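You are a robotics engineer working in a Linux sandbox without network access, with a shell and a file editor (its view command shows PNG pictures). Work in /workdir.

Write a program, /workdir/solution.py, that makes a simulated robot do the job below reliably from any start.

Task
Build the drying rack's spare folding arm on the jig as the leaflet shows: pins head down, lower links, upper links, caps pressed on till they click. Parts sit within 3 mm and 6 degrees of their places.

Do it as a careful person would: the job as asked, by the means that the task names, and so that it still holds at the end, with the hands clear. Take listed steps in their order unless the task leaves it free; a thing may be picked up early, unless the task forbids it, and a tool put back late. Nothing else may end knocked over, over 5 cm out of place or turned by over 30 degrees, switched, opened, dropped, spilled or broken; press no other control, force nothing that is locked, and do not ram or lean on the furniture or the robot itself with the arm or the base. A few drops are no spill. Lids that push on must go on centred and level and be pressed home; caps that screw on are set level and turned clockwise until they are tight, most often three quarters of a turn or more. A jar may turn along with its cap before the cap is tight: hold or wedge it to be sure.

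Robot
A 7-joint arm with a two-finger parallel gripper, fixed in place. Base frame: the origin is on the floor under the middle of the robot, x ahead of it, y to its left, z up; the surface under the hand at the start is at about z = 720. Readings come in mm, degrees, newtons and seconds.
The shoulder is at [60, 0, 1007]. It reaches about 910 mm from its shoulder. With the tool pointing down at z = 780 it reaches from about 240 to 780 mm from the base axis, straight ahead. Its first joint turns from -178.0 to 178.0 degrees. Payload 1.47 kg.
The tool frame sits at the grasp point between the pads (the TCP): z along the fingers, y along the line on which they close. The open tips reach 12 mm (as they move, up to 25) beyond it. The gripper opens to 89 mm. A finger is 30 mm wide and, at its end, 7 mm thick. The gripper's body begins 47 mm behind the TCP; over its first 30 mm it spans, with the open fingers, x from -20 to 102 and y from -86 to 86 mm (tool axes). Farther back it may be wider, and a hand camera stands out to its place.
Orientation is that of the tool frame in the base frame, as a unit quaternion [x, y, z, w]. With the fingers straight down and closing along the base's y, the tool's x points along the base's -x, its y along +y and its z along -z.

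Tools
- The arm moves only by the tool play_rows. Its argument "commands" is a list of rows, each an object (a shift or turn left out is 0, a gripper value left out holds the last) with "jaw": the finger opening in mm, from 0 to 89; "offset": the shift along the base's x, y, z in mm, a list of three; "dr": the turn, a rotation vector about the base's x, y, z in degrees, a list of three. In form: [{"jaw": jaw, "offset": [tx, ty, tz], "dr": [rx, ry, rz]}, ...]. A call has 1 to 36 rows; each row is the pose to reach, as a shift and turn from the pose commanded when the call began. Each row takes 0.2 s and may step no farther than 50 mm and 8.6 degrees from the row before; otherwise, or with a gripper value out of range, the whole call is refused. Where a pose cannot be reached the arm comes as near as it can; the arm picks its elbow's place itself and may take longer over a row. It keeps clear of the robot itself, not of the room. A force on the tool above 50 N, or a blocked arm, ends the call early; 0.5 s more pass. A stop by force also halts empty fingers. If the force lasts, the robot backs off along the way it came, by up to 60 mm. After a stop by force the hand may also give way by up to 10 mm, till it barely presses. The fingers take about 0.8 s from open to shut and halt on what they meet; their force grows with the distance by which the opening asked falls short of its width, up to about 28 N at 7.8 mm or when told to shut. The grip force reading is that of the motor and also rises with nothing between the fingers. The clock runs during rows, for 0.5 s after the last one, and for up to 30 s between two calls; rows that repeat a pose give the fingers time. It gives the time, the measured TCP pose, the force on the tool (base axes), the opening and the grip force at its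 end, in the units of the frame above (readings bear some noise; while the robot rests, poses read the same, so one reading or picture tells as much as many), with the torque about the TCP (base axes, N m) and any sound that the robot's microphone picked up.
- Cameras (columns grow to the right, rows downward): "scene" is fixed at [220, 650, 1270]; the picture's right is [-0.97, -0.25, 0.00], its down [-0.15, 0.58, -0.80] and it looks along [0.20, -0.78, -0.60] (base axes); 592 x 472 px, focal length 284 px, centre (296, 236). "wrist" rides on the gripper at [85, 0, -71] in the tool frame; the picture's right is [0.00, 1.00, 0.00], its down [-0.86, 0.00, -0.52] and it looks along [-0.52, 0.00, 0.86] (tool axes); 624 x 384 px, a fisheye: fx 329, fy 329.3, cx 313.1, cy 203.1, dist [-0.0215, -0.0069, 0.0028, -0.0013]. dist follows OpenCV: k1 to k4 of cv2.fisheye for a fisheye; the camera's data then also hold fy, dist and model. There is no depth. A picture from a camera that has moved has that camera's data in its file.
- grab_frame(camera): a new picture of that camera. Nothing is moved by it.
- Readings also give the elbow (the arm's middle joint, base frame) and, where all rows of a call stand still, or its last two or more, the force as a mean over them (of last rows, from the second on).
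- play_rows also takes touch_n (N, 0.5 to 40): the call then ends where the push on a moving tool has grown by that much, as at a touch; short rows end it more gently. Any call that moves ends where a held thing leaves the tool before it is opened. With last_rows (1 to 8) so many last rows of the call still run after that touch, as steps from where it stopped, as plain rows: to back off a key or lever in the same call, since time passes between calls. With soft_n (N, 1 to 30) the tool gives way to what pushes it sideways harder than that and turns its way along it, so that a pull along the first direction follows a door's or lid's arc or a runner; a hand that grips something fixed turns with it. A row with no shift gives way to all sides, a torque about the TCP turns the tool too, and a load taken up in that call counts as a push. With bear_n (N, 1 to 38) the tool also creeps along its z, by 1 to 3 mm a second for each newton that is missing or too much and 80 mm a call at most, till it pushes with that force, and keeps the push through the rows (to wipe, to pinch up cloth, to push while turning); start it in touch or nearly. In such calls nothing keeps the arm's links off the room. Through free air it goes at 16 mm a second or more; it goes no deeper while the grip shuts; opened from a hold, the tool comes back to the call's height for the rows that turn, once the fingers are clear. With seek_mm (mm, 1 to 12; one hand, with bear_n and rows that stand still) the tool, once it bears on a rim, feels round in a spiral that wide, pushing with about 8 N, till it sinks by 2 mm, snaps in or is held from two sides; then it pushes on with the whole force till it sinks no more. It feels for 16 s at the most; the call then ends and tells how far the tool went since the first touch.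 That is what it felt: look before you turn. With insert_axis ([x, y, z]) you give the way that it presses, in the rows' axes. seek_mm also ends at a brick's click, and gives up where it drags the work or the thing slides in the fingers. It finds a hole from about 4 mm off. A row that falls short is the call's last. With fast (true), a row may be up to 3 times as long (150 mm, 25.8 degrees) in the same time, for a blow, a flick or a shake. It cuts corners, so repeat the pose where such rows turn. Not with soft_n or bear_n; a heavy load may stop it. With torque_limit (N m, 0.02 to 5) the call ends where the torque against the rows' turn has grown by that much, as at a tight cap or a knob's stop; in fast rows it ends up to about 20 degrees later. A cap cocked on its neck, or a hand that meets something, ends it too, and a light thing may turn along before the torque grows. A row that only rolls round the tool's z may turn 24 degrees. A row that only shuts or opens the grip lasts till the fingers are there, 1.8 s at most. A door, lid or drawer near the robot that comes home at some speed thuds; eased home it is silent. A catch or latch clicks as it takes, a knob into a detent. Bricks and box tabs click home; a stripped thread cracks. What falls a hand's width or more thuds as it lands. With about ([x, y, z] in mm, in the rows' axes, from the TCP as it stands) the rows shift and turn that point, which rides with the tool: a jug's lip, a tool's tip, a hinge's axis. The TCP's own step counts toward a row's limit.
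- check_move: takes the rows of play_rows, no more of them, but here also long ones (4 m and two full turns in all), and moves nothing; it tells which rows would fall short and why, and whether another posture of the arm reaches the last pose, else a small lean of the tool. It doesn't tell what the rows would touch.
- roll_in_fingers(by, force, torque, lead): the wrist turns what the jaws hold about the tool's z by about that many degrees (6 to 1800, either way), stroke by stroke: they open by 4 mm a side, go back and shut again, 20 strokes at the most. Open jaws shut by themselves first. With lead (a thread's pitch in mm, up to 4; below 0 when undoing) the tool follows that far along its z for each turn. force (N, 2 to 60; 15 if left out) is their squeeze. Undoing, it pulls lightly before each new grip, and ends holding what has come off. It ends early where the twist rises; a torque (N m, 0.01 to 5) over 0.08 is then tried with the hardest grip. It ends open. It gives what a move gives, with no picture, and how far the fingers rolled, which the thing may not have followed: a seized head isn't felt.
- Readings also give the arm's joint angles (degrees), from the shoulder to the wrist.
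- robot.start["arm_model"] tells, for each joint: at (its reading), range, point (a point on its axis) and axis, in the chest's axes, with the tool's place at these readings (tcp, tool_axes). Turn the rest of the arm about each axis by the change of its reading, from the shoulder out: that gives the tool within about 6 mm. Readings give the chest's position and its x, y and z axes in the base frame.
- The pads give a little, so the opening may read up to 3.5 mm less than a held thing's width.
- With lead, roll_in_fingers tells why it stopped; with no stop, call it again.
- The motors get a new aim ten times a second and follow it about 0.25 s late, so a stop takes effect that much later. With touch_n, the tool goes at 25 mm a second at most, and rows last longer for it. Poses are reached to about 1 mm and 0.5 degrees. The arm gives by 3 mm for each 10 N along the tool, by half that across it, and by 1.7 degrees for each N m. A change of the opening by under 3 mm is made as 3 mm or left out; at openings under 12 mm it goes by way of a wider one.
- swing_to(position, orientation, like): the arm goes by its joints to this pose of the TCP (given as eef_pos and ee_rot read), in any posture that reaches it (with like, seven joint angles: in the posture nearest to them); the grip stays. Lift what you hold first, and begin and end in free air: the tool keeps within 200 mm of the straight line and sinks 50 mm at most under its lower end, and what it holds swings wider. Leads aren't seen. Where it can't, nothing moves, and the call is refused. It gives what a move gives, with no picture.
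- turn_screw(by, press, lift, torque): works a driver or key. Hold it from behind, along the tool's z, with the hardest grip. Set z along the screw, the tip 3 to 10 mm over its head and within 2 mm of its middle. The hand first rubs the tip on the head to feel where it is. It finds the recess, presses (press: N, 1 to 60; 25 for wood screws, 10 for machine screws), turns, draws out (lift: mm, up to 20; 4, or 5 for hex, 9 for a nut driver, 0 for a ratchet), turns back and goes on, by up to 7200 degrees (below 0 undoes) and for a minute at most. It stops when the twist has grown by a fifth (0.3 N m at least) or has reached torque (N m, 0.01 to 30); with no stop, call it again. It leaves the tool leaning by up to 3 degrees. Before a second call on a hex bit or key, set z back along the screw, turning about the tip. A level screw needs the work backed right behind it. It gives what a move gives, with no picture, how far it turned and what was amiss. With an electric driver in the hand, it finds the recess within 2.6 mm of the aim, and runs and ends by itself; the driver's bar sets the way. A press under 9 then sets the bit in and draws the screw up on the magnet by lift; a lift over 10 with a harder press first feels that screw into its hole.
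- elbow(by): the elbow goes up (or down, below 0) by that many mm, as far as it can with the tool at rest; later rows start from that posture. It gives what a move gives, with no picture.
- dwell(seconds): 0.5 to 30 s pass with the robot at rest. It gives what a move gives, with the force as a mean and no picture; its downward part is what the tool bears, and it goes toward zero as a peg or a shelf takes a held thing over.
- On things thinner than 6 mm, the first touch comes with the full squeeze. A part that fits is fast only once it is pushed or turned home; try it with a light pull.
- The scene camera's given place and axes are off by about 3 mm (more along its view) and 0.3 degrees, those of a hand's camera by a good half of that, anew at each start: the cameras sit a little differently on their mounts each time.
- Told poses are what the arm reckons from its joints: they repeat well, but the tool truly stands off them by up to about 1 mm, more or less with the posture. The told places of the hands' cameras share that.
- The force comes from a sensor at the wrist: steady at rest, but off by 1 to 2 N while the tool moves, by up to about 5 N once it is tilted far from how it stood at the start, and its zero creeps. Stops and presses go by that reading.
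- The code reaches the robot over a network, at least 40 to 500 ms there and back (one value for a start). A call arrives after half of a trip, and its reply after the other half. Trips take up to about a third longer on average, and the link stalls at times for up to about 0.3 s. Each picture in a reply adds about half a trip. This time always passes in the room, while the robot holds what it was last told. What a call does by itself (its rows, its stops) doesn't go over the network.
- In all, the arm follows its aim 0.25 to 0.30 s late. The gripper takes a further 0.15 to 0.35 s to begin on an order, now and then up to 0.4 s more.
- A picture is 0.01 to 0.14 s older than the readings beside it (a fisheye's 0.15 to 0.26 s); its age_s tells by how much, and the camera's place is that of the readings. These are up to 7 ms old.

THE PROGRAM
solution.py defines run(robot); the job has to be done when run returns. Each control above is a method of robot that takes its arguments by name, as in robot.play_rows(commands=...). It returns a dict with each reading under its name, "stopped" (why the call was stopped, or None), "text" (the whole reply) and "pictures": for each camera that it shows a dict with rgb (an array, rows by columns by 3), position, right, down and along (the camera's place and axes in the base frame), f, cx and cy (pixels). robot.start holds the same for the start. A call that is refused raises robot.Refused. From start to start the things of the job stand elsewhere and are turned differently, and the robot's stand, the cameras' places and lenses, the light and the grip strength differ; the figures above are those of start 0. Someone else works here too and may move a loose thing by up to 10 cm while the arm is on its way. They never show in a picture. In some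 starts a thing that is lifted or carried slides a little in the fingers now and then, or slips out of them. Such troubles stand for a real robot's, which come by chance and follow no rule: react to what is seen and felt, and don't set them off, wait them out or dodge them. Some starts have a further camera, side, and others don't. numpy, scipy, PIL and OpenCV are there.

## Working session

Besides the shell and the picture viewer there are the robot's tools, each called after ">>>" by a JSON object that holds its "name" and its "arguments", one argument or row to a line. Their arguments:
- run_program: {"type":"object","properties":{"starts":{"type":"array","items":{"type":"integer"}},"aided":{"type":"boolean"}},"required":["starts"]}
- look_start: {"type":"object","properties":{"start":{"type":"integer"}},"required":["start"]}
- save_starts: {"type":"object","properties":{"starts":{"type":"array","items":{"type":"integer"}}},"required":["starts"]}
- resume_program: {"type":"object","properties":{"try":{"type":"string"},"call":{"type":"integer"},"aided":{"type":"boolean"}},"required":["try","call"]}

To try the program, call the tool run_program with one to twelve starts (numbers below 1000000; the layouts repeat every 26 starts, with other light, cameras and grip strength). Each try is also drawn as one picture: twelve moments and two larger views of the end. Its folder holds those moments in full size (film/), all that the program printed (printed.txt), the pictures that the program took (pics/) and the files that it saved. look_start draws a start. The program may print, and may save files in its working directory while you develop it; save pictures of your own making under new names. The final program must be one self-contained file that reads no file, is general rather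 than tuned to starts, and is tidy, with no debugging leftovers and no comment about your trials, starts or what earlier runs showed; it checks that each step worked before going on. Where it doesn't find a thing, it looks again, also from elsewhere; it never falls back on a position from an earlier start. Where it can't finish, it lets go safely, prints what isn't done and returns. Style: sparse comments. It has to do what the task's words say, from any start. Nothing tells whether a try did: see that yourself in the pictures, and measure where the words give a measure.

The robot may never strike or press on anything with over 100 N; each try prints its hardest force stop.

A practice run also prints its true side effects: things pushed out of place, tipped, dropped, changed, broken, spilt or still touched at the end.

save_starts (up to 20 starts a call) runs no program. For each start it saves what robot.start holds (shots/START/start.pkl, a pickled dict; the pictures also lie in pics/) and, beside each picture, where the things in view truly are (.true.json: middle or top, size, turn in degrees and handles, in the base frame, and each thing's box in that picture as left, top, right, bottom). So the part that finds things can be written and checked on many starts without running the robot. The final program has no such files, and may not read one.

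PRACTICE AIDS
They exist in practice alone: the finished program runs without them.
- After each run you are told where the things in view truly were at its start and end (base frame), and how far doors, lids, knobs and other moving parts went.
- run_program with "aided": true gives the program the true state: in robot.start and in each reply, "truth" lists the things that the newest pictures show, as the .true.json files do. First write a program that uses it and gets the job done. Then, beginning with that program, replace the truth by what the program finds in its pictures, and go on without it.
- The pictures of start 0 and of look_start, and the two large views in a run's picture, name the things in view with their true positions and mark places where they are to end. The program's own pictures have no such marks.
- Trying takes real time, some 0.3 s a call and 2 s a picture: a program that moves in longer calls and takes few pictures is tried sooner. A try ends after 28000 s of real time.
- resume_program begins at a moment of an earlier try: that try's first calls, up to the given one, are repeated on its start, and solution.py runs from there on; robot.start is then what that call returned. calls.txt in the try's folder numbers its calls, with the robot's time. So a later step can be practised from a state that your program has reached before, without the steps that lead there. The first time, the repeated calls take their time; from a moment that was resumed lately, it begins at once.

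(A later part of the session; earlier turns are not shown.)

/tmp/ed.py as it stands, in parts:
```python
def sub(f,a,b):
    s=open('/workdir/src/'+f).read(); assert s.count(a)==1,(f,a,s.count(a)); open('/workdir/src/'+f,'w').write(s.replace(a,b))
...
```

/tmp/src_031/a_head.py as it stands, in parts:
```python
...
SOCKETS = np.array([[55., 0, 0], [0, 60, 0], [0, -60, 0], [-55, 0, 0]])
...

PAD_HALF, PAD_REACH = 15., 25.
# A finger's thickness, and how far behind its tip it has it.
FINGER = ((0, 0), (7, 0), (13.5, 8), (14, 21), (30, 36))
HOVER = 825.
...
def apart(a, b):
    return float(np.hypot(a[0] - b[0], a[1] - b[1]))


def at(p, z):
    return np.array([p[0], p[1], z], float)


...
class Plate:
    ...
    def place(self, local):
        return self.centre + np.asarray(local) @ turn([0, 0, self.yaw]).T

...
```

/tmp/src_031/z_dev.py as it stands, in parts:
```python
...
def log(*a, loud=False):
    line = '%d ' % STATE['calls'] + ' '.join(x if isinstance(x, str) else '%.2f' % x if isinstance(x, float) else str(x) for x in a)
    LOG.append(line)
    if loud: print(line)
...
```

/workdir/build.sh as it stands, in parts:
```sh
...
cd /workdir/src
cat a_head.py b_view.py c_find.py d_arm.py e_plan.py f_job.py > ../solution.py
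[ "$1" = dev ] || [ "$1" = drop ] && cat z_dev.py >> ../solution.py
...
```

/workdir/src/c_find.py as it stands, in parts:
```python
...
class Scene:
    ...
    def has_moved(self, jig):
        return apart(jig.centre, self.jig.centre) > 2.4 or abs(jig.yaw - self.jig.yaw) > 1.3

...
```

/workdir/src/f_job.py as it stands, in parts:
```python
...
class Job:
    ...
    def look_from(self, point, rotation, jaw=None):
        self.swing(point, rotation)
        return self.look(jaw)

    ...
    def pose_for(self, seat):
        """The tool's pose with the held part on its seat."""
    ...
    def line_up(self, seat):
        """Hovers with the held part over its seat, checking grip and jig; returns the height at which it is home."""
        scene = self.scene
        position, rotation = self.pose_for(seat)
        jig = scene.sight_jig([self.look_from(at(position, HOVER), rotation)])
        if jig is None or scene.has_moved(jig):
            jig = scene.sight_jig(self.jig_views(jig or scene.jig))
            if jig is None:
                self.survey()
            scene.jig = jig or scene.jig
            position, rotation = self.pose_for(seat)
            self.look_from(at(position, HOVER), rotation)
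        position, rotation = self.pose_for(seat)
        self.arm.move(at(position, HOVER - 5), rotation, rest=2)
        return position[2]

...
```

>>> {"name": "run_program", "arguments": {
  "starts": [104,105,106,107,108,109,110,111,112,113,114,115],
  "aided": true
}}

```text
start 104: the program ran to its end; ended at 703 s after 361 calls; force stops 0; side effects: none; picture: runs/031_start104/film.png
truly, at the start (base frame, mm): pivot pin middle [477.0, 273.0, 742.0], turned 90.0 degrees; pivot pin middle [529.0, 203.0, 742.0], turned 11.0 degrees; pivot pin middle [371.0, -247.0, 733.0], turned 127.0 degrees; pivot pin middle [529.0, -210.0, 742.0], turned 78.0 degrees; flat link middle [591.0, 312.0, 743.0], turned -95.0 degrees; flat link middle [578.0, -275.0, 743.0], turned -90.0 degrees; flat link middle [646.0, 307.0, 743.0], turned -95.0 degrees; flat link middle [633.0, -275.0, 743.0], turned -90.0 degrees; pin cap middle [447.0, 330.0, 727.0], turned -22.0 degrees; pin cap middle [555.0, 360.0, 736.0], turned 127.0 degrees; pin cap middle [527.0, -351.0, 736.0], turned -136.0 degrees; pin cap middle [463.0, -266.0, 736.0], turned 15.0 degrees; link jig middle [538.0, 20.0, 736.0], turned -90.0 degrees; blue parts board middle [558.0, -275.0, 730.0], turned -90.0 degrees
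truly, at the end (base frame, mm): flat link middle [538.0, -40.0, 754.0], turned -48.0 degrees; flat link middle [538.0, 80.0, 754.0], turned -47.0 degrees; flat link middle [539.0, -40.0, 759.0], turned -133.0 degrees; flat link middle [539.0, 80.0, 759.0], turned -133.0 degrees; pin cap middle [539.0, -40.0, 770.0], turned -22.0 degrees; pin cap middle [538.0, 80.0, 770.0], turned 98.0 degrees; pin cap middle [483.0, 20.0, 770.0], turned -116.0 degrees; pin cap middle [594.0, 20.0, 770.0], turned 44.0 degrees; link jig middle [538.0, 20.0, 736.0], turned -90.0 degrees; blue parts board middle [558.0, -275.0, 730.0], turned -90.0 degrees; green parts board middle [572.0, 314.0, 730.0], turned -95.0 degrees
calls 361 robot s 703.0 real s 950 {'aside': 0, 'survey': 1, 'review': 0, 'GONE': 0, 'NOGRASP': 0, 'DRAG': 0, 'LETGO': 0, 'DROPPED': 0, 'install link False': 0}

start 105: the program ran to its end; ended at 799 s after 380 calls; force stops 0; side effects: none; picture: runs/031_start105/film.png
truly, at the start (base frame, mm): pivot pin middle [604.0, 141.0, 733.0], turned -179.0 degrees; pivot pin middle [446.0, 148.0, 733.0], turned -174.0 degrees; pivot pin middle [496.0, -414.0, 742.0], turned 20.0 degrees; pivot pin middle [445.0, -217.0, 733.0], turned -7.0 degrees; flat link middle [578.0, 265.0, 743.0], turned -90.0 degrees; flat link middle [578.0, -325.0, 743.0], turned -90.0 degrees; flat link middle [633.0, 265.0, 743.0], turned -90.0 degrees; flat link middle [633.0, -325.0, 743.0], turned -90.0 degrees; pin cap middle [445.0, 231.0, 727.0], turned 127.0 degrees; pin cap middle [483.0, 300.0, 736.0], turned -5.0 degrees; pin cap middle [430.0, -298.0, 727.0], turned -164.0 degrees; pin cap middle [388.0, -345.0, 727.0], turned 167.0 degrees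; link jig middle [538.0, -30.0, 736.0], turned -90.0 degrees; blue parts board middle [558.0, -325.0, 730.0], turned -90.0 degrees
truly, at the end (base frame, mm): flat link middle [539.0, 30.0, 754.0], turned -48.0 degrees; flat link middle [538.0, 30.0, 759.0], turned -132.0 degrees; flat link middle [538.0, -90.0, 754.0], turned -48.0 degrees; flat link middle [538.0, -90.0, 759.0], turned -133.0 degrees; pin cap middle [483.0, -30.0, 770.0], turned 127.0 degrees; pin cap middle [538.0, 30.0, 770.0], turned -35.0 degrees; pin cap middle [593.0, -30.0, 770.0], turned 112.0 degrees; pin cap middle [538.0, -90.0, 770.0], turned 67.0 degrees; link jig middle [538.0, -30.0, 736.0], turned -90.0 degrees; green parts board middle [558.0, 265.0, 730.0], turned -90.0 degrees; blue parts board middle [558.0, -325.0, 730.0], turned -90.0 degrees
340   held cap true-prior [ 0.1 -0.6 -3.1] after [ 0.1 -0.6 -3.1] tilt 0
calls 380 robot s 798.6 real s 917 {'aside': 2, 'survey': 1, 'review': 0, 'GONE': 0, 'NOGRASP': 0, 'DRAG': 0, 'LETGO': 0, 'DROPPED': 0, 'install link False': 0}

start 106: the program ran to its end; ended at 883 s after 437 calls; force stops 0; side effects: none; picture: runs/031_start106/film.png
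truly, at the start (base frame, mm): pivot pin middle [542.0, 219.0, 742.0], turned -82.0 degrees; pivot pin middle [537.0, 128.0, 742.0], turned -108.0 degrees; pivot pin middle [465.0, -389.0, 742.0], turned 99.0 degrees; pivot pin middle [684.0, -381.0, 726.0], turned -90.0 degrees; flat link middle [581.0, 222.0, 743.0], turned -89.0 degrees; flat link middle [572.0, -382.0, 743.0], turned -91.0 degrees; flat link middle [636.0, 222.0, 743.0], turned -89.0 degrees; flat link middle [627.0, -383.0, 743.0], turned -91.0 degrees; pin cap middle [658.0, 86.0, 727.0], turned -73.0 degrees; pin cap middle [437.0, 151.0, 727.0], turned 8.0 degrees; pin cap middle [412.0, -367.0, 727.0], turned 6.0 degrees; pin cap middle [489.0, -424.0, 736.0], turned -176.0 degrees; blue parts board middle [552.0, -382.0, 730.0], turned -91.0 degrees; link jig middle [538.0, -80.0, 736.0], turned -90.0 degrees
truly, at the end (base frame, mm): flat link middle [538.0, -140.0, 754.0], turned -47.0 degrees; flat link middle [538.0, -20.0, 754.0], turned -47.0 degrees; flat link middle [538.0, -140.0, 759.0], turned -133.0 degrees; flat link middle [538.0, -20.0, 759.0], turned -133.0 degrees; pin cap middle [484.0, -80.0, 770.0], turned 147.0 degrees; pin cap middle [538.0, -140.0, 770.0], turned 77.0 degrees; pin cap middle [593.0, -80.0, 770.0], turned 46.0 degrees; pin cap middle [538.0, -20.0, 770.0], turned -140.0 degrees; link jig middle [538.0, -80.0, 736.0], turned -90.0 degrees; blue parts board middle [552.0, -382.0, 730.0], turned -91.0 degrees; green parts board middle [561.0, 221.0, 730.0], turned -89.0 degrees
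calls 437 robot s 882.9 real s 1101 {'aside': 4, 'survey': 1, 'review': 0, 'GONE': 0, 'NOGRASP': 0, 'DRAG': 0, 'LETGO': 0, 'DROPPED': 0, 'install link False': 0}

start 107: the program ran to its end; ended at 611 s after 362 calls; force stops 0; side effects: none; picture: runs/031_start107/film.png
truly, at the start (base frame, mm): pivot pin middle [556.0, 437.0, 742.0], turned -121.0 degrees; pivot pin middle [446.0, 243.0, 733.0], turned 100.0 degrees; pivot pin middle [307.0, -248.0, 733.0], turned -91.0 degrees; pivot pin middle [538.0, -402.0, 733.0], turned -46.0 degrees; flat link middle [600.0, 324.0, 743.0], turned -100.0 degrees; flat link middle [578.0, -275.0, 743.0], turned -90.0 degrees; flat link middle [655.0, 314.0, 743.0], turned -100.0 degrees; flat link middle [633.0, -275.0, 743.0], turned -90.0 degrees; pin cap middle [450.0, 366.0, 727.0], turned -170.0 degrees; pin cap middle [524.0, 249.0, 736.0], turned 64.0 degrees; pin cap middle [446.0, -260.0, 727.0], turned -99.0 degrees; pin cap middle [532.0, -256.0, 736.0], turned 78.0 degrees; link jig middle [538.0, 20.0, 736.0], turned -90.0 degrees; blue parts board middle [558.0, -275.0, 730.0], turned -90.0 degrees
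truly, at the end (base frame, mm): flat link middle [538.0, -40.0, 754.0], turned -48.0 degrees; flat link middle [538.0, 80.0, 754.0], turned -48.0 degrees; flat link middle [539.0, -40.0, 759.0], turned -133.0 degrees; flat link middle [538.0, 80.0, 759.0], turned -132.0 degrees; pin cap middle [538.0, -40.0, 770.0], turned 170.0 degrees; pin cap middle [538.0, 80.0, 770.0], turned 33.0 degrees; pin cap middle [483.0, 20.0, 770.0], turned -100.0 degrees; pin cap middle [593.0, 20.0, 770.0], turned 111.0 degrees; link jig middle [538.0, 20.0, 736.0], turned -90.0 degrees; blue parts board middle [558.0, -275.0, 730.0], turned -90.0 degrees; green parts board middle [581.0, 327.0, 730.0], turned -100.0 degrees
calls 362 robot s 611.0 real s 825 {'aside': 0, 'survey': 1, 'review': 0, 'GONE': 0, 'NOGRASP': 0, 'DRAG': 0, 'LETGO': 0, 'DROPPED': 0, 'install link False': 0}

start 108: the program ran to its end; ended at 841 s after 452 calls; force stops 0; side effects: none; picture: runs/031_start108/film.png
truly, at the start (base frame, mm): pivot pin middle [460.0, 322.0, 742.0], turned -51.0 degrees; pivot pin middle [528.0, 462.0, 726.0], turned 0.0 degrees; pivot pin middle [544.0, -242.0, 742.0], turned -149.0 degrees; pivot pin middle [672.0, -316.0, 733.0], turned 59.0 degrees; flat link middle [578.0, 315.0, 743.0], turned -90.0 degrees; flat link middle [578.0, -275.0, 743.0], turned -90.0 degrees; flat link middle [633.0, 315.0, 743.0], turned -90.0 degrees; flat link middle [633.0, -275.0, 743.0], turned -90.0 degrees; pin cap middle [656.0, 166.0, 727.0], turned -24.0 degrees; pin cap middle [444.0, 414.0, 727.0], turned 24.0 degrees; pin cap middle [380.0, -324.0, 727.0], turned 38.0 degrees; pin cap middle [390.0, -237.0, 727.0], turned 69.0 degrees; link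 jig middle [538.0, 20.0, 736.0], turned -90.0 degrees; green parts board middle [558.0, 315.0, 730.0], turned -90.0 degrees
truly, at the end (base frame, mm): flat link middle [538.0, 80.0, 754.0], turned -47.0 degrees; flat link middle [538.0, 80.0, 759.0], turned -133.0 degrees; flat link middle [538.0, -40.0, 754.0], turned -48.0 degrees; flat link middle [538.0, -40.0, 759.0], turned -133.0 degrees; pin cap middle [593.0, 20.0, 770.0], turned 112.0 degrees; pin cap middle [483.0, 20.0, 770.0], turned 23.0 degrees; pin cap middle [539.0, -40.0, 770.0], turned 76.0 degrees; pin cap middle [538.0, 80.0, 770.0], turned 99.0 degrees; link jig middle [538.0, 20.0, 736.0], turned -90.0 degrees; green parts board middle [558.0, 315.0, 730.0], turned -90.0 degrees; blue parts board middle [558.0, -275.0, 730.0], turned -90.0 degrees
calls 451 robot s 840.7 real s 1057 {'aside': 4, 'survey': 1, 'review': 1, 'GONE': 0, 'NOGRASP': 0, 'DRAG': 0, 'LETGO': 0, 'DROPPED': 2, 'install link False': 0}

start 109: the program ran to its end; ended at 671 s after 398 calls; force stops 0; side effects: none; picture: runs/031_start109/film.png
truly, at the start (base frame, mm): pivot pin middle [557.0, 292.0, 742.0], turned 63.0 degrees; pivot pin middle [495.0, 170.0, 733.0], turned 39.0 degrees; pivot pin middle [566.0, -402.0, 742.0], turned 32.0 degrees; pivot pin middle [653.0, -217.0, 742.0], turned -5.0 degrees; flat link middle [628.0, 265.0, 743.0], turned -90.0 degrees; flat link middle [628.0, -329.0, 743.0], turned -90.0 degrees; flat link middle [683.0, 265.0, 743.0], turned -90.0 degrees; flat link middle [683.0, -329.0, 743.0], turned -90.0 degrees; pin cap middle [518.0, 245.0, 736.0], turned 153.0 degrees; pin cap middle [521.0, 348.0, 736.0], turned 139.0 degrees;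 pin cap middle [419.0, -330.0, 727.0], turned 87.0 degrees; pin cap middle [515.0, -318.0, 736.0], turned 124.0 degrees; link jig middle [588.0, -30.0, 736.0], turned -90.0 degrees; green parts board middle [608.0, 265.0, 730.0], turned -90.0 degrees
truly, at the end (base frame, mm): flat link middle [589.0, 30.0, 754.0], turned -48.0 degrees; flat link middle [588.0, 30.0, 759.0], turned -132.0 degrees; flat link middle [589.0, -90.0, 754.0], turned -47.0 degrees; flat link middle [588.0, -90.0, 759.0], turned -133.0 degrees; pin cap middle [589.0, 30.0, 770.0], turned 122.0 degrees; pin cap middle [588.0, -90.0, 770.0], turned 110.0 degrees; pin cap middle [533.0, -30.0, 770.0], turned 122.0 degrees; pin cap middle [643.0, -30.0, 770.0], turned 156.0 degrees; link jig middle [588.0, -30.0, 736.0], turned -90.0 degrees; green parts board middle [608.0, 265.0, 730.0], turned -90.0 degrees; blue parts board middle [608.0, -329.0, 730.0], turned -90.0 degrees
calls 398 robot s 670.9 real s 979 {'aside': 0, 'survey': 1, 'review': 0, 'GONE': 0, 'NOGRASP': 0, 'DRAG': 0, 'LETGO': 0, 'DROPPED': 0, 'install link False': 0}

start 110: the program ran to its end; ended at 915 s after 494 calls; force stops 0; side effects: none; picture: runs/031_start110/film.png
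truly, at the start (base frame, mm): pivot pin middle [509.0, 227.0, 742.0], turned 0.0 degrees; pivot pin middle [547.0, 297.0, 742.0], turned -96.0 degrees; pivot pin middle [589.0, -518.0, 726.0], turned -15.0 degrees; pivot pin middle [623.0, -252.0, 733.0], turned 164.0 degrees; flat link middle [628.0, 215.0, 743.0], turned -90.0 degrees; flat link middle [628.0, -375.0, 743.0], turned -90.0 degrees; flat link middle [683.0, 215.0, 743.0], turned -90.0 degrees; flat link middle [683.0, -375.0, 743.0], turned -90.0 degrees; pin cap middle [578.0, 257.0, 736.0], turned 61.0 degrees; pin cap middle [587.0, 343.0, 727.0], turned 112.0 degrees; pin cap middle [404.0, -408.0, 727.0], turned 135.0 degrees; pin cap middle [495.0, -377.0, 727.0], turned -145.0 degrees; link jig middle [588.0, -80.0, 736.0], turned -90.0 degrees; blue parts board middle [608.0, -375.0, 730.0], turned -90.0 degrees
truly, at the end (base frame, mm): flat link middle [588.0, -20.0, 754.0], turned -48.0 degrees; flat link middle [589.0, -20.0, 759.0], turned -133.0 degrees; flat link middle [589.0, -140.0, 754.0], turned -48.0 degrees; flat link middle [588.0, -140.0, 759.0], turned -133.0 degrees; pin cap middle [588.0, -20.0, 770.0], turned 40.0 degrees; pin cap middle [533.0, -80.0, 770.0], turned 74.0 degrees; pin cap middle [643.0, -80.0, 770.0], turned -173.0 degrees; pin cap middle [588.0, -140.0, 770.0], turned -149.0 degrees; link jig middle [588.0, -80.0, 736.0], turned -90.0 degrees; green parts board middle [608.0, 215.0, 730.0], turned -90.0 degrees; blue parts board middle [608.0, -375.0, 730.0], turned -90.0 degrees
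202   held link true-prior [-0.5 -0.5  2.6] after [-0.5 -0.5  2.6] tilt 3
calls 494 robot s 914.8 real s 1183 {'aside': 3, 'survey': 2, 'review': 0, 'GONE': 1, 'NOGRASP': 0, 'DRAG': 0, 'LETGO': 0, 'DROPPED': 1, 'install link False': 0}

start 111: the program ran to its end; ended at 738 s after 398 calls; force stops 0; side effects: none; picture: runs/031_start111/film.png
truly, at the start (base frame, mm): pivot pin middle [513.0, 401.0, 726.0], turned 3.0 degrees; pivot pin middle [445.0, 366.0, 733.0], turned -82.0 degrees; pivot pin middle [373.0, -356.0, 733.0], turned -175.0 degrees; pivot pin middle [447.0, -239.0, 733.0], turned -15.0 degrees; flat link middle [593.0, 257.0, 743.0], turned -88.0 degrees; flat link middle [578.0, -325.0, 743.0], turned -90.0 degrees; flat link middle [648.0, 259.0, 743.0], turned -88.0 degrees; flat link middle [633.0, -325.0, 743.0], turned -90.0 degrees; pin cap middle [536.0, 165.0, 736.0], turned -119.0 degrees; pin cap middle [475.0, 248.0, 736.0], turned 164.0 degrees; pin cap middle [519.0, -297.0, 736.0], turned -35.0 degrees; pin cap middle [445.0, -347.0, 727.0], turned -134.0 degrees; green parts board middle [573.0, 256.0, 730.0], turned -88.0 degrees; link jig middle [538.0, -30.0, 736.0], turned -90.0 degrees
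truly, at the end (base frame, mm): flat link middle [538.0, 30.0, 754.0], turned -47.0 degrees; flat link middle [538.0, 30.0, 759.0], turned -132.0 degrees; flat link middle [538.0, -90.0, 754.0], turned -48.0 degrees; flat link middle [538.0, -90.0, 759.0], turned -133.0 degrees; pin cap middle [539.0, -90.0, 770.0], turned 117.0 degrees; pin cap middle [539.0, 30.0, 770.0], turned 134.0 degrees; pin cap middle [593.0, -30.0, 770.0], turned -6.0 degrees; pin cap middle [483.0, -30.0, 770.0], turned -134.0 degrees; link jig middle [538.0, -30.0, 736.0], turned -90.0 degrees; green parts board middle [573.0, 256.0, 730.0], turned -88.0 degrees; blue parts board middle [558.0, -325.0, 730.0], turned -90.0 degrees
calls 398 robot s 737.7 real s 963 {'aside': 2, 'survey': 1, 'review': 0, 'GONE': 0, 'NOGRASP': 0, 'DRAG': 0, 'LETGO': 0, 'DROPPED': 0, 'install link False': 0}

start 112: the program ran to its end; ended at 883 s after 502 calls; force stops 0; side effects: none; picture: runs/031_start112/film.png
truly, at the start (base frame, mm): pivot pin middle [436.0, 343.0, 726.0], turned 88.0 degrees; pivot pin middle [548.0, 493.0, 733.0], turned 91.0 degrees; pivot pin middle [476.0, -363.0, 726.0], turned 18.0 degrees; pivot pin middle [524.0, -350.0, 733.0], turned -96.0 degrees; flat link middle [578.0, 365.0, 743.0], turned -90.0 degrees; flat link middle [578.0, -225.0, 743.0], turned -90.0 degrees; flat link middle [633.0, 365.0, 743.0], turned -90.0 degrees; flat link middle [633.0, -225.0, 743.0], turned -90.0 degrees; pin cap middle [485.0, 410.0, 736.0], turned -22.0 degrees; pin cap middle [446.0, 393.0, 727.0], turned -122.0 degrees; pin cap middle [462.0, -204.0, 736.0], turned -57.0 degrees; pin cap middle [494.0, -266.0, 736.0], turned 144.0 degrees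; green parts board middle [558.0, 365.0, 730.0], turned -90.0 degrees
truly, at the end (base frame, mm): flat link middle [538.0, 10.0, 754.0], turned -48.0 degrees; flat link middle [538.0, 130.0, 754.0], turned -47.0 degrees; flat link middle [539.0, 10.0, 759.0], turned -133.0 degrees; flat link middle [538.0, 130.0, 759.0], turned -132.0 degrees; pin cap middle [539.0, 10.0, 770.0], turned -62.0 degrees; pin cap middle [483.0, 70.0, 770.0], turned -119.0 degrees; pin cap middle [594.0, 70.0, 770.0], turned -36.0 degrees; pin cap middle [538.0, 130.0, 770.0], turned 171.0 degrees; link jig middle [538.0, 70.0, 736.0], turned -90.0 degrees; blue parts board middle [558.0, -225.0, 730.0], turned -90.0 degrees; green parts board middle [558.0, 365.0, 730.0], turned -90.0 degrees
calls 500 robot s 883.3 real s 1126 {'aside': 4, 'survey': 1, 'review': 1, 'GONE': 0, 'NOGRASP': 0, 'DRAG': 0, 'LETGO': 0, 'DROPPED': 3, 'install link False': 0}

start 113: the program ran to its end; ended at 818 s after 433 calls; force stops 0; side effects: none; picture: runs/031_start113/film.png
truly, at the start (base frame, mm): pivot pin middle [667.0, 192.0, 733.0], turned -125.0 degrees; pivot pin middle [466.0, 253.0, 742.0], turned 101.0 degrees; pivot pin middle [444.0, -285.0, 733.0], turned 40.0 degrees; pivot pin middle [672.0, -325.0, 733.0], turned 83.0 degrees; flat link middle [572.0, 329.0, 743.0], turned -84.0 degrees; flat link middle [578.0, -275.0, 743.0], turned -90.0 degrees; flat link middle [627.0, 335.0, 743.0], turned -84.0 degrees; flat link middle [633.0, -275.0, 743.0], turned -90.0 degrees; pin cap middle [476.0, 218.0, 736.0], turned -98.0 degrees; pin cap middle [534.0, 251.0, 736.0], turned 60.0 degrees; pin cap middle [503.0, -303.0, 736.0], turned -90.0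 degrees; pin cap middle [470.0, -418.0, 727.0], turned -9.0 degrees; link jig middle [538.0, 20.0, 736.0], turned -90.0 degrees; green parts board middle [552.0, 327.0, 730.0], turned -84.0 degrees
truly, at the end (base frame, mm): flat link middle [538.0, -40.0, 754.0], turned -48.0 degrees; flat link middle [539.0, 80.0, 754.0], turned -47.0 degrees; flat link middle [538.0, -40.0, 759.0], turned -133.0 degrees; flat link middle [538.0, 80.0, 759.0], turned -133.0 degrees; pin cap middle [594.0, 20.0, 770.0], turned -118.0 degrees; pin cap middle [538.0, 80.0, 770.0], turned 30.0 degrees; pin cap middle [538.0, -40.0, 770.0], turned -63.0 degrees; pin cap middle [484.0, 20.0, 770.0], turned 23.0 degrees; link jig middle [538.0, 20.0, 736.0], turned -90.0 degrees; blue parts board middle [558.0, -275.0, 730.0], turned -90.0 degrees; green parts board middle [552.0, 327.0, 730.0], turned -84.0 degrees
calls 433 robot s 817.8 real s 1155 {'aside': 2, 'survey': 1, 'review': 0, 'GONE': 0, 'NOGRASP': 0, 'DRAG': 0, 'LETGO': 0, 'DROPPED': 0, 'install link False': 0}

start 114: the program ran to its end; ended at 1079 s after 513 calls; force stops 0; side effects: none; picture: runs/031_start114/film.png
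truly, at the start (base frame, mm): pivot pin middle [475.0, 335.0, 726.0], turned 42.0 degrees; pivot pin middle [665.0, 233.0, 726.0], turned -47.0 degrees; pivot pin middle [583.0, -210.0, 742.0], turned -153.0 degrees; pivot pin middle [738.0, -212.0, 726.0], turned -94.0 degrees; flat link middle [618.0, 365.0, 743.0], turned -91.0 degrees; flat link middle [628.0, -225.0, 743.0], turned -90.0 degrees; flat link middle [673.0, 365.0, 743.0], turned -91.0 degrees; flat link middle [683.0, -225.0, 743.0], turned -90.0 degrees; pin cap middle [567.0, 358.0, 736.0], turned 74.0 degrees; pin cap middle [723.0, 262.0, 727.0], turned 98.0 degrees; pin cap middle [542.0, -192.0, 736.0], turned -95.0 degrees; pin cap middle [587.0, -337.0, 736.0], turned -169.0 degrees; link jig middle [588.0, 70.0, 736.0], turned -90.0 degrees; green parts board middle [598.0, 365.0, 730.0], turned -91.0 degrees
truly, at the end (base frame, mm): flat link middle [588.0, 9.0, 754.0], turned -47.0 degrees; flat link middle [586.0, 129.0, 754.0], turned -47.0 degrees; flat link middle [587.0, 9.0, 759.0], turned -132.0 degrees; flat link middle [586.0, 129.0, 759.0], turned -132.0 degrees; pin cap middle [586.0, 129.0, 770.0], turned 57.0 degrees; pin cap middle [588.0, 9.0, 770.0], turned -64.0 degrees; pin cap middle [532.0, 69.0, 770.0], turned 5.0 degrees; pin cap middle [642.0, 70.0, 770.0], turned -136.0 degrees; link jig middle [587.0, 69.0, 736.0], turned -90.0 degrees; blue parts board middle [608.0, -225.0, 730.0], turned -90.0 degrees; green parts board middle [598.0, 365.0, 730.0], turned -91.0 degrees
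calls 512 robot s 1078.4 real s 1455 {'aside': 3, 'survey': 2, 'review': 0, 'GONE': 1, 'NOGRASP': 0, 'DRAG': 0, 'LETGO': 0, 'DROPPED': 0, 'install link False': 0}

start 115: the program ran to its end; ended at 743 s after 400 calls; force stops 0; side effects: none; picture: runs/031_start115/film.png
truly, at the start (base frame, mm): pivot pin middle [446.0, 276.0, 733.0], turned -158.0 degrees; pivot pin middle [667.0, 195.0, 733.0], turned -62.0 degrees; pivot pin middle [334.0, -330.0, 733.0], turned -72.0 degrees; pivot pin middle [668.0, -203.0, 733.0], turned 110.0 degrees; flat link middle [578.0, 265.0, 743.0], turned -90.0 degrees; flat link middle [569.0, -346.0, 743.0], turned -88.0 degrees; flat link middle [633.0, 265.0, 743.0], turned -90.0 degrees; flat link middle [624.0, -344.0, 743.0], turned -88.0 degrees; pin cap middle [461.0, 224.0, 736.0], turned 106.0 degrees; pin cap middle [673.0, 250.0, 727.0], turned 162.0 degrees; pin cap middle [534.0, -399.0, 736.0], turned -154.0 degrees; pin cap middle [491.0, -412.0, 736.0], turned -32.0 degrees; link jig middle [538.0, -30.0, 736.0], turned -90.0 degrees; blue parts board middle [549.0, -346.0, 730.0], turned -88.0 degrees
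truly, at the end (base frame, mm): flat link middle [539.0, -90.0, 754.0], turned -47.0 degrees; flat link middle [538.0, 30.0, 759.0], turned -132.0 degrees; flat link middle [539.0, -90.0, 759.0], turned -133.0 degrees; flat link middle [539.0, 30.0, 754.0], turned -48.0 degrees; pin cap middle [593.0, -30.0, 770.0], turned 77.0 degrees; pin cap middle [483.0, -30.0, 770.0], turned -23.0 degrees; pin cap middle [538.0, -90.0, 770.0], turned -134.0 degrees; pin cap middle [539.0, 30.0, 770.0], turned -13.0 degrees; link jig middle [538.0, -30.0, 736.0], turned -90.0 degrees; green parts board middle [558.0, 265.0, 730.0], turned -90.0 degrees; blue parts board middle [549.0, -346.0, 730.0], turned -88.0 degrees
calls 400 robot s 742.9 real s 974 {'aside': 0, 'survey': 1, 'review': 0, 'GONE': 0, 'NOGRASP': 0, 'DRAG': 0, 'LETGO': 0, 'DROPPED': 0, 'install link False': 0}
```

View /workdir/runs/031_start112/film.png

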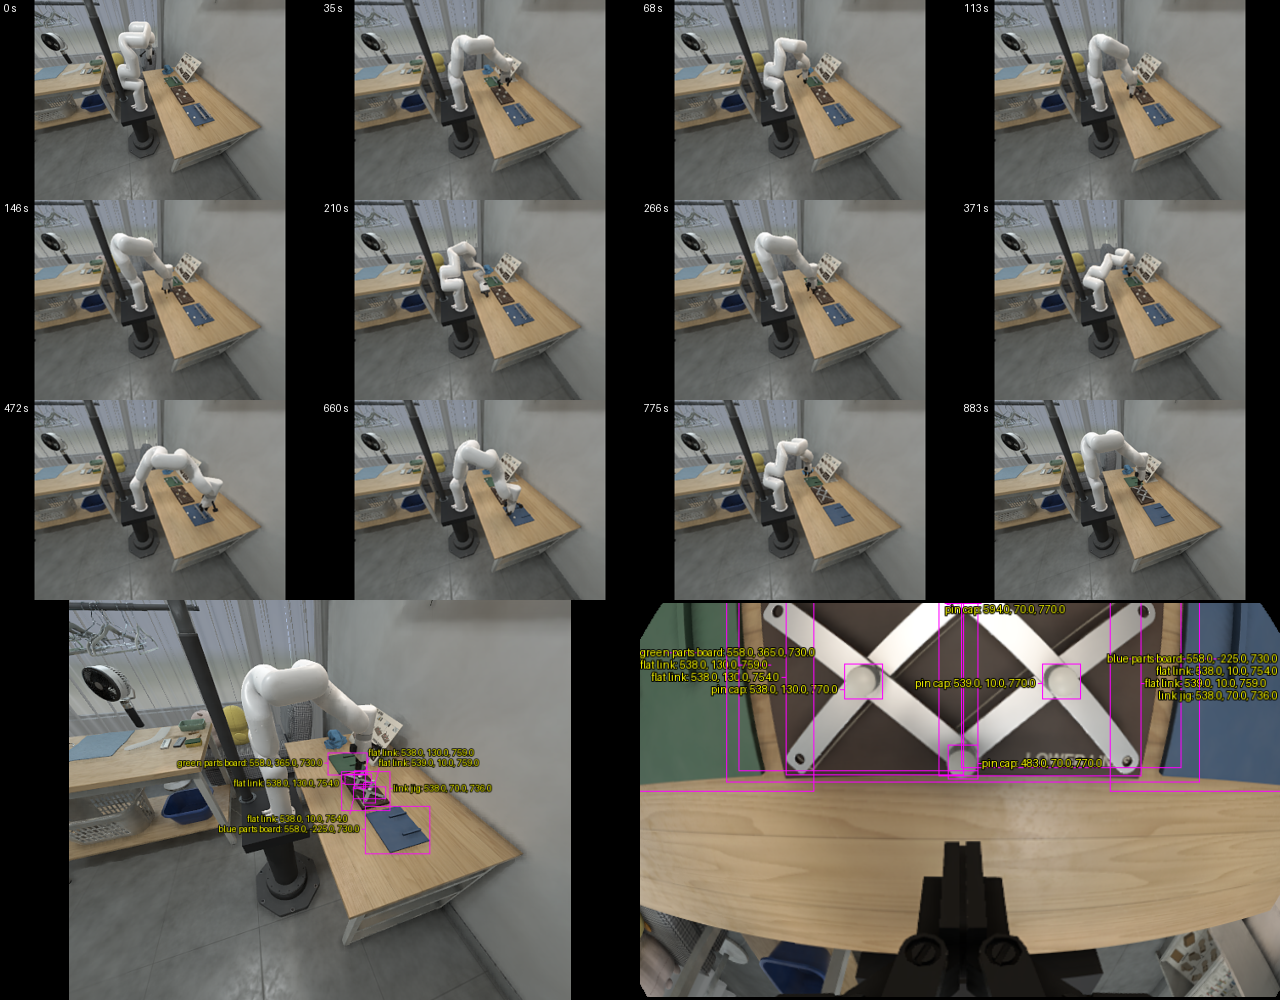

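```bash
cd /workdir; for s in 108 110 112 114; do echo == $s; grep -n -A4 -E "DROPPED|GONE" runs/031_start$s/log.txt | cut -c1-150 | head -30; done; grep -h -E "press_home|push" runs/031_*/log.txt | awk '{print $2, $NF}' | sort | uniq -c | awk '$2=="press_home"'; grep -h push runs/031_*/log.txt | awk '{print $NF}' | sort -n | tail -3
```

```text
== 108
44:132 DROPPED at [430.7  78.7 851. ]
45-145   jig [-0.2  0.1] 0.1 4
46-145 review pins [1, 1, 1, 0] missing [0, 0, 0]
47-145     link [ 577.8 -274.6  746. ] t90 y90 s0.79 (err [-0.2  0.4  0.5] T0)
48-145     link [577.4 315.9 746. ] t90 y90 s0.78 (err [-0.6  0.9  0.5] T0)
--
104:301 DROPPED at [356.   45.8 759.5]
105-312 inspect cap [310.6  64.  729.4] t90 y-1 s0.31 (err [-1.4  1.   0.4] T86) cost 0/0 yaw -1 z 747.6 open 34 
106-315   lower 747.61 short 0.39 F [ 0.   0.6 -0.4]
107-318   take cap 18.90 [-11.4  -0.   19. ]
108-318   aside cap tilt 70.00 [356.   43.9 746.8]
== 110
117:369 DROPPED at [612.2 132.3 830.1]
118:373 inspect cap [618.1 125.5 736. ] t0 y-162 s0.00 (err [-129.9   51.5    9. ] T180) GONE
119-402   jig [0.2 0. ] 0.0 3
120-402 survey 2 jig [588.1 -79.9 752. ] -0.03 mount [ 0.5  0.   0.5  0.   0.1 -0. ] [array([607.9, 215.4]), array([ 608.1, -375.4])]
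121-402     cap [748.7  75.2 727. ] t180 y-180 s0.43 (err [160.7  95.2 -43. ] T0)
122-415 inspect cap [748.6  74.3 727. ] t180 y-180 s0.57 (err [0.6 0.3 0. ] T180) cost 0/0 yaw 200 z 747.5 open 34 
== 112
20:48 DROPPED at [357.1 141.7 822.8]
21-61 inspect pin [402.7  76.1 726.7] t103 y-36 s0.74 (err [0.7 0.1 0.7] T103) cost 0/0 yaw -36 z 746.2 open 28 
22-64   lower 746.20 short 0.10 F [ 0.6 -0.4  0.4]
23-67   take pin 7.50 [-9.4 -0.  19.6]
24-67   aside pin tilt 72.00 [356.   75.7 750.2]
--
43:132 DROPPED at [436.6  92.2 836.9]
44-142   jig [0.2 0.1] 0.0 3
45-142 review pins [1, 0, 0, 0] missing [0, 0, 0]
46-142     link [ 578.  -225.2  746. ] t90 y90 s0.77 (err [-0.  -0.2  0.5] T0)
47-142     link [632.5 364.9 746. ] t90 y90 s0.76 (err [-0.5 -0.1  0.5] T0)
--
101:302 DROPPED at [ 633.  -252.5  785.5]
102-310 inspect link [ 632.7 -225.1  746. ] t90 y92 s0.84 (err [-0.3 -0.1  0.5] T0) cost 4/3 yaw -88 z 765.0 open 36 ready
103-313   lower 765.00 short -0.10 F [ 0.6 -0.3  0.5]
104-316   take link 20.00 [-27.2   0.   19.1]
105-319   held link true-prior [0.4 0.1 0.2] after [0.4 0.1 0.2] tilt 0
== 114
138:454 inspect cap [ 541.3 -192.2  736. ] t0 y0 s0.64 (err [-76.7   3.8   0. ] T0) GONE
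139-483   jig [-1.2 -0.6] 0.4 3
140-483 survey 2 jig [587.6  69.8 752. ] -0.10 mount [ 0.8  1.2 -1.5 -0.1 -0.2  0.2] [array([ 605.5, -226.8]), array([598.2, 365.1])]
141-483     cap [ 617.8 -195.2  736. ] t0 y0 s0.57 (err [-0.2  0.8  0. ] T0)
142-489 inspect cap [ 618.  -196.7  736. ] t0 y0 s0.59 (err [-0.  -0.7  0. ] T0) cost 2/0 yaw 270 z 757.0 open 34 ready
     18 press_home True
30.10
31.10
31.60
```

```bash
cd /workdir && grep -E "jig|seek|STOP|install|aside|push|press|GONE|HEARD" runs/031_start114/log.txt | cut -c1-160 | head -70; tail -12 runs/031_start114/log.txt | cut -c1-160
```

```text
33 survey 1 jig [587.6  69.8 752. ] -0.10 mount [ 0.8  1.2 -1.5 -0.1 -0.2  0.2] [array([598.2, 365.1]), array([ 607.8, -226.1])]
58   aside pin tilt -30.00 [408.   83.  748.5]
81   jig [-1.5 -0.6] 0.5 1
85   seek [640.5  69.5 781.1] [-0.1 -0.1  0.4] [-2.5, -0.6, -6.1] None stopped in row 3: it sank and bears again, or
85   install pin True
105   aside pin tilt 72.00 [408.  135.9 750.3]
130   jig [-1.3 -0.8] 0.6 1
134   seek [586.  129.6 780.7] [ 0.4 -0.7  0.5] [-2.6, 0.0, -6.2] None stopped in row 3: it sank and bears again, or
134   install pin True
154   aside pin tilt 72.00 [408.  135.2 750.2]
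180   jig [-1.  -0.6] 0.4 1
184   seek [586.4   9.2 780.3] [0.2 0.  0.1] [-2.2, -0.5, -6.3] None stopped in row 3: it sank and bears again, or
184   install pin True
207   jig [-1.5 -1. ] 0.6 1
211   seek [531.2  68.9 780.5] [ 0.1 -0.4  0.5] [-3.1, -1.0, -6.6] None stopped in row 3: it sank and bears again, or
211   install pin True
234   jig [-1.1 -1.7] 0.2 1
238   seek [603.4 110.3 776.3] [ 0.8 -1.2  0.6] [-3.3, -1.0, -20.0] None stopped in row 3: it sank and bears again, or
238   install link True
258   jig [-1.9 -0.4] 0.4 1
261   install link True
281   jig [-1.5 -0.5] 0.5 1
284   install link True
307   jig [-1.2 -1.1] 0.2 1
310   install link True
343   jig [-0.8 -0.5] 0.3 1
352   push [642.4  69.5 790.1] clicks 1 peak 19.40
352   install cap True
370   jig [-0.9 -0.5] 0.3 1
374   seek [584.7 125.8 791.3] [8.2 8.9 5.4] [-2.9, -3.6, 0.5] None None
379   push [584.5 126.2 790.9] clicks 1 peak 22.80
379   install cap True
398   push [588.7 130.4 800.7] clicks 2 peak 23.20
400   press_home True
420   jig [-0.6 -0.9] 0.3 1
430   push [588.8   9.9 790.1] clicks 2 peak 22.60
430   install cap True
449   push [587.9   9.7 800.9] clicks 3 peak 24.60
451   press_home True
454 inspect cap [ 541.3 -192.2  736. ] t0 y0 s0.64 (err [-76.7   3.8   0. ] T0) GONE
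483   jig [-1.2 -0.6] 0.4 3
483 survey 2 jig [587.6  69.8 752. ] -0.10 mount [ 0.8  1.2 -1.5 -0.1 -0.2  0.2] [array([ 605.5, -226.8]), array([598.2, 365.1])]
498   jig [-1.3 -0.8] 0.3 1
502   seek [536.7  67.2 791.3] [-0.4  0.3  1.3] [-3.0, -2.6, -8.6] None stopped in row 3: it sank and bears again, or
507   push [537.4  68.  790.1] clicks 4 peak 18.60
507   install cap True
483   jig [-1.2 -0.6] 0.4 3
483 survey 2 jig [587.6  69.8 752. ] -0.10 mount [ 0.8  1.2 -1.5 -0.1 -0.2  0.2] [array([ 605.5, -226.8]), array([598.2, 365.1])]
483     cap [ 617.8 -195.2  736. ] t0 y0 s0.57 (err [-0.2  0.8  0. ] T0)
489 inspect cap [ 618.  -196.7  736. ] t0 y0 s0.59 (err [-0.  -0.7  0. ] T0) cost 2/0 yaw 270 z 757.0 open 34 ready
492   lower 757.00 short -0.40 F [-0.6 -0.3  0.2]
495   take cap 18.70 [-5.6  0.  20.9]
498   held cap true-prior [ 0.5  0.3 -0.3] after [ 0.5  0.3 -0.3] tilt 0
498   jig [-1.3 -0.8] 0.3 1
501   lower 787.90 short 12.10 F [-0.5 -0.2  0.5]
502   seek [536.7  67.2 791.3] [-0.4  0.3  1.3] [-3.0, -2.6, -8.6] None stopped in row 3: it sank and bears again, or
507   push [537.4  68.  790.1] clicks 4 peak 18.60
507   install cap True
```

```bash
cd /workdir && sed -n 14,30p runs/031_start114/log.txt | cut -c1-170; python3 - <<'E'
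import glob,re,numpy as np
one,many=[],[]
for f in sorted(glob.glob('runs/02[2-4]_*/log.txt')+glob.glob('runs/031_*/log.txt')):
    rows=[];seeks=0
    for l in open(f):
        m=re.match(r'\d+\s+jig \[\s*(\S+)\s+(\S+?)\s*\] (\S+) (\d+)',l)
        seeks+=' seek ' in l
        if m:
            x,y,a,n=map(float,m.groups()); (one if n==1 else many).append((x,y,a)); rows+=[(x,y,a)]*(n==1)
    r=np.array(rows); d=np.hypot(r[:,0],r[:,1])
    print(f[5:-8], 'med',np.median(r,0).round(1),'max %.1f %.1f'%(d.max(),abs(r[:,2]).max()),'seeks',seeks)
for n,a in (('one',one),('many',many)):
    a=np.array(a); print(n,len(a),np.percentile(np.hypot(a[:,0],a[:,1]),[50,80,90,95,99]).round(2),np.percentile(abs(a[:,2]),[50,80,90,95,99]))
E
```

```text
39 inspect pin [664.5 232.8 726.7] t103 y-89 s0.63 (err [-0.5 -0.2  0.7] T103) cost 57/40 yaw 69 z 749.5 open 36 tilted
42   lower 749.48 short 1.42 F [0.3 0.7 1.9]
46   take pin 36.00 None
52 inspect pin [669.4 232.7 726.7] t103 y-100 s0.61 (err [-0.6 -0.3  0.7] T102) cost 51/40 yaw 80 z 749.5 open 36 tilted
55   lower 749.48 short 0.12 F [ 0.1 -0.6 -0.9]
58   take pin 8.20 [-13.2   0.   23.1]
58   aside pin tilt -30.00 [408.   83.  748.5]
63   lower 743.54 short 5.86 F [0.2 0.1 0.9]
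72 inspect pin [ 582.2 -210.4  742. ] t0 y0 s0.39 (err [-0.8 -0.4  0. ] T0) cost 0/0 yaw 340 z 764.0 open 26 ready
75   lower 764.00 short 0.20 F [ 0.  -0.2 -0.3]
78   take pin 7.50 [ 0.2  0.  22.3]
81   held pin true-prior [ 0.1 -0.7  0.1] after [ 0.1 -0.7  0.1] tilt 0
81   jig [-1.5 -0.6] 0.5 1
84   lower 778.30 short 8.80 F [-0.1 -0.2  0. ]
85   seek [640.5  69.5 781.1] [-0.1 -0.1  0.4] [-2.5, -0.6, -6.1] None stopped in row 3: it sank and bears again, or
85   install pin True
93   verify pin True
022_start15 med [ 0.3 -0.1  0. ] max 0.9 0.3 seeks 5
022_start16 med [ 0.  -0.1 -0. ] max 1.0 0.2 seeks 0
022_start21 med [0.5 0.  0. ] max 1.2 0.2 seeks 3
022_start6 med [0.4 0.  0. ] max 1.1 0.4 seeks 2
023_start53 med [0.4 0.2 0.1] max 1.1 0.4 seeks 2
023_start56 med [0.4 0.  0. ] max 1.3 0.2 seeks 0
023_start60 med [ 0.2 -0.2  0. ] max 0.9 0.1 seeks 2
023_start61 med [ 0.6 -0.1  0. ] max 1.2 0.3 seeks 0
023_start64 med [0.2 0.1 0. ] max 1.1 0.2 seeks 2
023_start65 med [0. 0. 0.] max 1.3 0.3 seeks 4
023_start72 med [0.2 0.  0. ] max 1.0 0.2 seeks 3
023_start76 med [ 0.2  0.  -0.1] max 0.9 0.2 seeks 0
024_start55 med [ 0.3 -0.4  0. ] max 1.0 0.2 seeks 2
024_start57 med [ 0.4 -0.1 -0. ] max 1.3 0.2 seeks 0
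024_start59 med [ 0.2  0.  -0.1] max 1.3 0.2 seeks 0
024_start62 med [-0.7 -0.4  0.3] max 1.6 0.6 seeks 1
024_start63 med [ 0.2 -0.2  0. ] max 1.4 0.2 seeks 1
024_start66 med [0.1 0.2 0. ] max 1.7 0.5 seeks 1
024_start69 med [ 0.3 -0.1  0. ] max 1.0 0.2 seeks 1
024_start70 med [ 0.2  0.  -0.1] max 0.9 0.3 seeks 2
024_start71 med [ 0.4 -0.2 -0.1] max 1.3 0.3 seeks 2
024_start74 med [ 0.  -0.3 -0.1] max 1.2 0.2 seeks 1
024_start75 med [0. 0. 0.] max 0.9 0.2 seeks 3
024_start77 med [-0.  0.  0.] max 0.9 0.3 seeks 2
031_start104 med [0.4 0.  0. ] max 1.4 0.5 seeks 2
031_start105 med [ 0.2 -0.2  0. ] max 1.1 0.1 seeks 2
031_start106 med [0.2 0.2 0.1] max 1.0 0.3 seeks 1
031_start107 med [0.2 0.3 0.1] max 1.0 0.3 seeks 2
031_start108 med [0.4 0.1 0.1] max 1.4 0.2 seeks 1
031_start109 med [0.6 0.  0. ] max 1.1 0.2 seeks 2
031_start110 med [-0.  0.  0.] max 1.1 0.3 seeks 2
031_start111 med [0.3 0.2 0. ] max 1.8 0.3 seeks 1
031_start112 med [0.4 0.2 0. ] max 1.2 0.2 seeks 1
031_start113 med [0. 0. 0.] max 0.9 0.3 seeks 0
031_start114 med [-1.2 -0.7  0.4] max 2.0 0.6 seeks 7
031_start115 med [ 0.2 -0.2  0. ] max 1.3 0.2 seeks 0
one 438 [0.57 0.9  1.08 1.27 1.7 ] [0.1 0.2 0.2 0.3 0.5]
many 4 [0.22 0.67 1.01 1.17 1.31] [0.05  0.22  0.31  0.355 0.391]
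```

```bash
cd /workdir && python3 - <<'E'
import glob,re,numpy as np
S=np.array([[55.,0],[0,60],[0,-60],[-55,0]])
def disp(x,y,a):
    return np.linalg.norm(np.array([x,y])+np.radians(a)*S[:,::-1]*[-1,1],axis=1).max()
def read(pats):
    for f in sorted(sum((glob.glob(p) for p in pats),[])):
        for l in open(f):
            m=re.match(r'\d+\s+jig \[\s*(\S+)\s+(\S+?)\s*\] (\S+) (\d+)',l)
            if m:
                x,y,a,n=map(float,m.groups()); yield f[5:-8],disp(x,y,a),n
one=[(f,d) for f,d,n in read(['runs/02[2-4]_*/log.txt','runs/031_*/log.txt']) if n==1]
a=np.array([d for f,d in one if f!='031_start114'])
print('one',len(a),np.percentile(a,[50,80,90,95,98,99,100]).round(2), [(t,int((a>t).sum())) for t in (1.4,1.6,1.8,2.)])
print('114',[round(d,1) for f,d in one if f=='031_start114'])
many=[(f,d) for f,d,n in read(['runs/02[2-9]_*/log.txt','runs/03*/log.txt']) if n>1]
a=np.array([d for f,d in many]); print('many',len(a),np.percentile(a,[50,80,90,95,99]).round(2)); print([(f,round(d,1)) for f,d in many if d>.7])
E
grep -n has_moved src/*.py
```

```text
one 426 [0.64 0.94 1.16 1.34 1.56 1.74 2.03] [(1.4, 16), (1.6, 7), (1.8, 4), (2.0, 1)]
114 [np.float64(2.1), np.float64(2.1), np.float64(1.5), np.float64(2.4), np.float64(2.2), np.float64(2.4), np.float64(2.1), np.float64(1.8), np.float64(1.2), np.float64(1.3), np.float64(1.3), np.float64(1.8)]
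many 330 [0.32 0.58 0.81 1.11 1.43]
[('025_start81', np.float64(0.8)), ('025_start81', np.float64(0.9)), ('025_start81', np.float64(0.9)), ('025_start81', np.float64(0.7)), ('025_start81', np.float64(0.8)), ('025_start83', np.float64(0.8)), ('025_start83', np.float64(0.7)), ('025_start83', np.float64(0.8)), ('025_start83', np.float64(0.7)), ('025_start83', np.float64(1.1)), ('026_start79', np.float64(0.8)), ('028_start88', np.float64(1.4)), ('028_start88', np.float64(1.3)), ('028_start88', np.float64(1.2)), ('028_start88', np.float64(1.1)), ('028_start88', np.float64(1.0)), ('028_start88', np.float64(1.0)), ('028_start88', np.float64(1.1)), ('028_start88', np.float64(1.4)), ('028_start88', np.float64(1.1)), ('028_start88', np.float64(1.5)), ('028_start88', np.float64(1.0)), ('028_start88', np.float64(1.3)), ('028_start88', np.float64(1.3)), ('028_start88', np.float64(0.9)), ('028_start88', np.float64(1.4)), ('028_start88', np.float64(0.9)), ('028_start88', np.float64(1.3)), ('028_start88', np.float64(1.2)), ('028_start88', np.float64(1.0)), ('028_start98', np.float64(0.9)), ('029_start94', np.float64(0.7)), ('030_start85', np.float64(0.9)), ('030_start85', np.float64(1.6)), ('030_start85', np.float64(1.1)), ('030_start85', np.float64(1.0)), ('030_start85', np.float64(1.2)), ('030_start85', np.float64(1.2)), ('030_start85', np.float64(0.9)), ('030_start85', np.float64(1.1)), ('031_start114', np.float64(1.7))]
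src/c_find.py:181:    def has_moved(self, jig):
src/f_job.py:118:        if jig and scene.has_moved(jig):
src/f_job.py:128:        if jig and scene.has_moved(jig):
src/f_job.py:297:        if jig is None or scene.has_moved(jig):
src/z_dev.py:60:    log('  jig', 'None' if j is None else '%s %.1f' % ((j.centre - scene.jig.centre)[:2], j.yaw - scene.jig.yaw), len(views), loud=j is None or scene.has_moved(j))
```

```bash
cd /workdir && python3 - <<'E'
from ed import *
sub('a_head.py','''
PAD_HALF, PAD_REACH''','''# Shifts of the jig that count in several views, that make one view doubtful, and that forbid going on.
JIG_SHIFTED, JIG_IN_DOUBT, JIG_MOVED = 1., 1.6, 2.8

PAD_HALF, PAD_REACH''')
sub('c_find.py','''    def has_moved(self, jig):
        return apart(jig.centre, self.jig.centre) > 2.4 or abs(jig.yaw - self.jig.yaw) > 1.3
''','''    def shift(self, jig):
        return max(map(apart, jig.place(SOCKETS), self.jig.place(SOCKETS)))
''')
sub('f_job.py','''        if jig and scene.has_moved(jig):
            scene.jig = jig
            scene.jig = scene''','''        if jig and scene.shift(jig) > JIG_MOVED:
            scene.jig = jig
            scene.jig = scene''')
sub('f_job.py','''        if jig and scene.has_moved(jig):
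            scene.jig = jig
        scene.review''','''        if jig and scene.shift(jig) > JIG_SHIFTED:
            scene.jig = jig
        scene.review''')
sub('f_job.py','''        if jig is None or scene.has_moved(jig):''','''        if jig is None or scene.shift(jig) > JIG_MOVED:''')
sub('f_job.py','''            self.look_from(at(position, HOVER), rotation)
        position, rotation = self.pose_for(seat)
''','''            self.look_from(at(position, HOVER), rotation)
        elif scene.shift(jig) > JIG_IN_DOUBT:
            self.disturbed = True
        position, rotation = self.pose_for(seat)
''')
sub('z_dev.py','scene.has_moved(j)','scene.shift(j) > (JIG_IN_DOUBT if len(views) == 1 else JIG_SHIFTED)')
E
./build.sh dev; awk 'length>120{print FILENAME": "FNR": "length}' src/[a-f]_*.py; python3 -m pyflakes solution.py 2>&1 | head
```

```text
1608 ../solution.py
python3.13: No module named pyflakes
```

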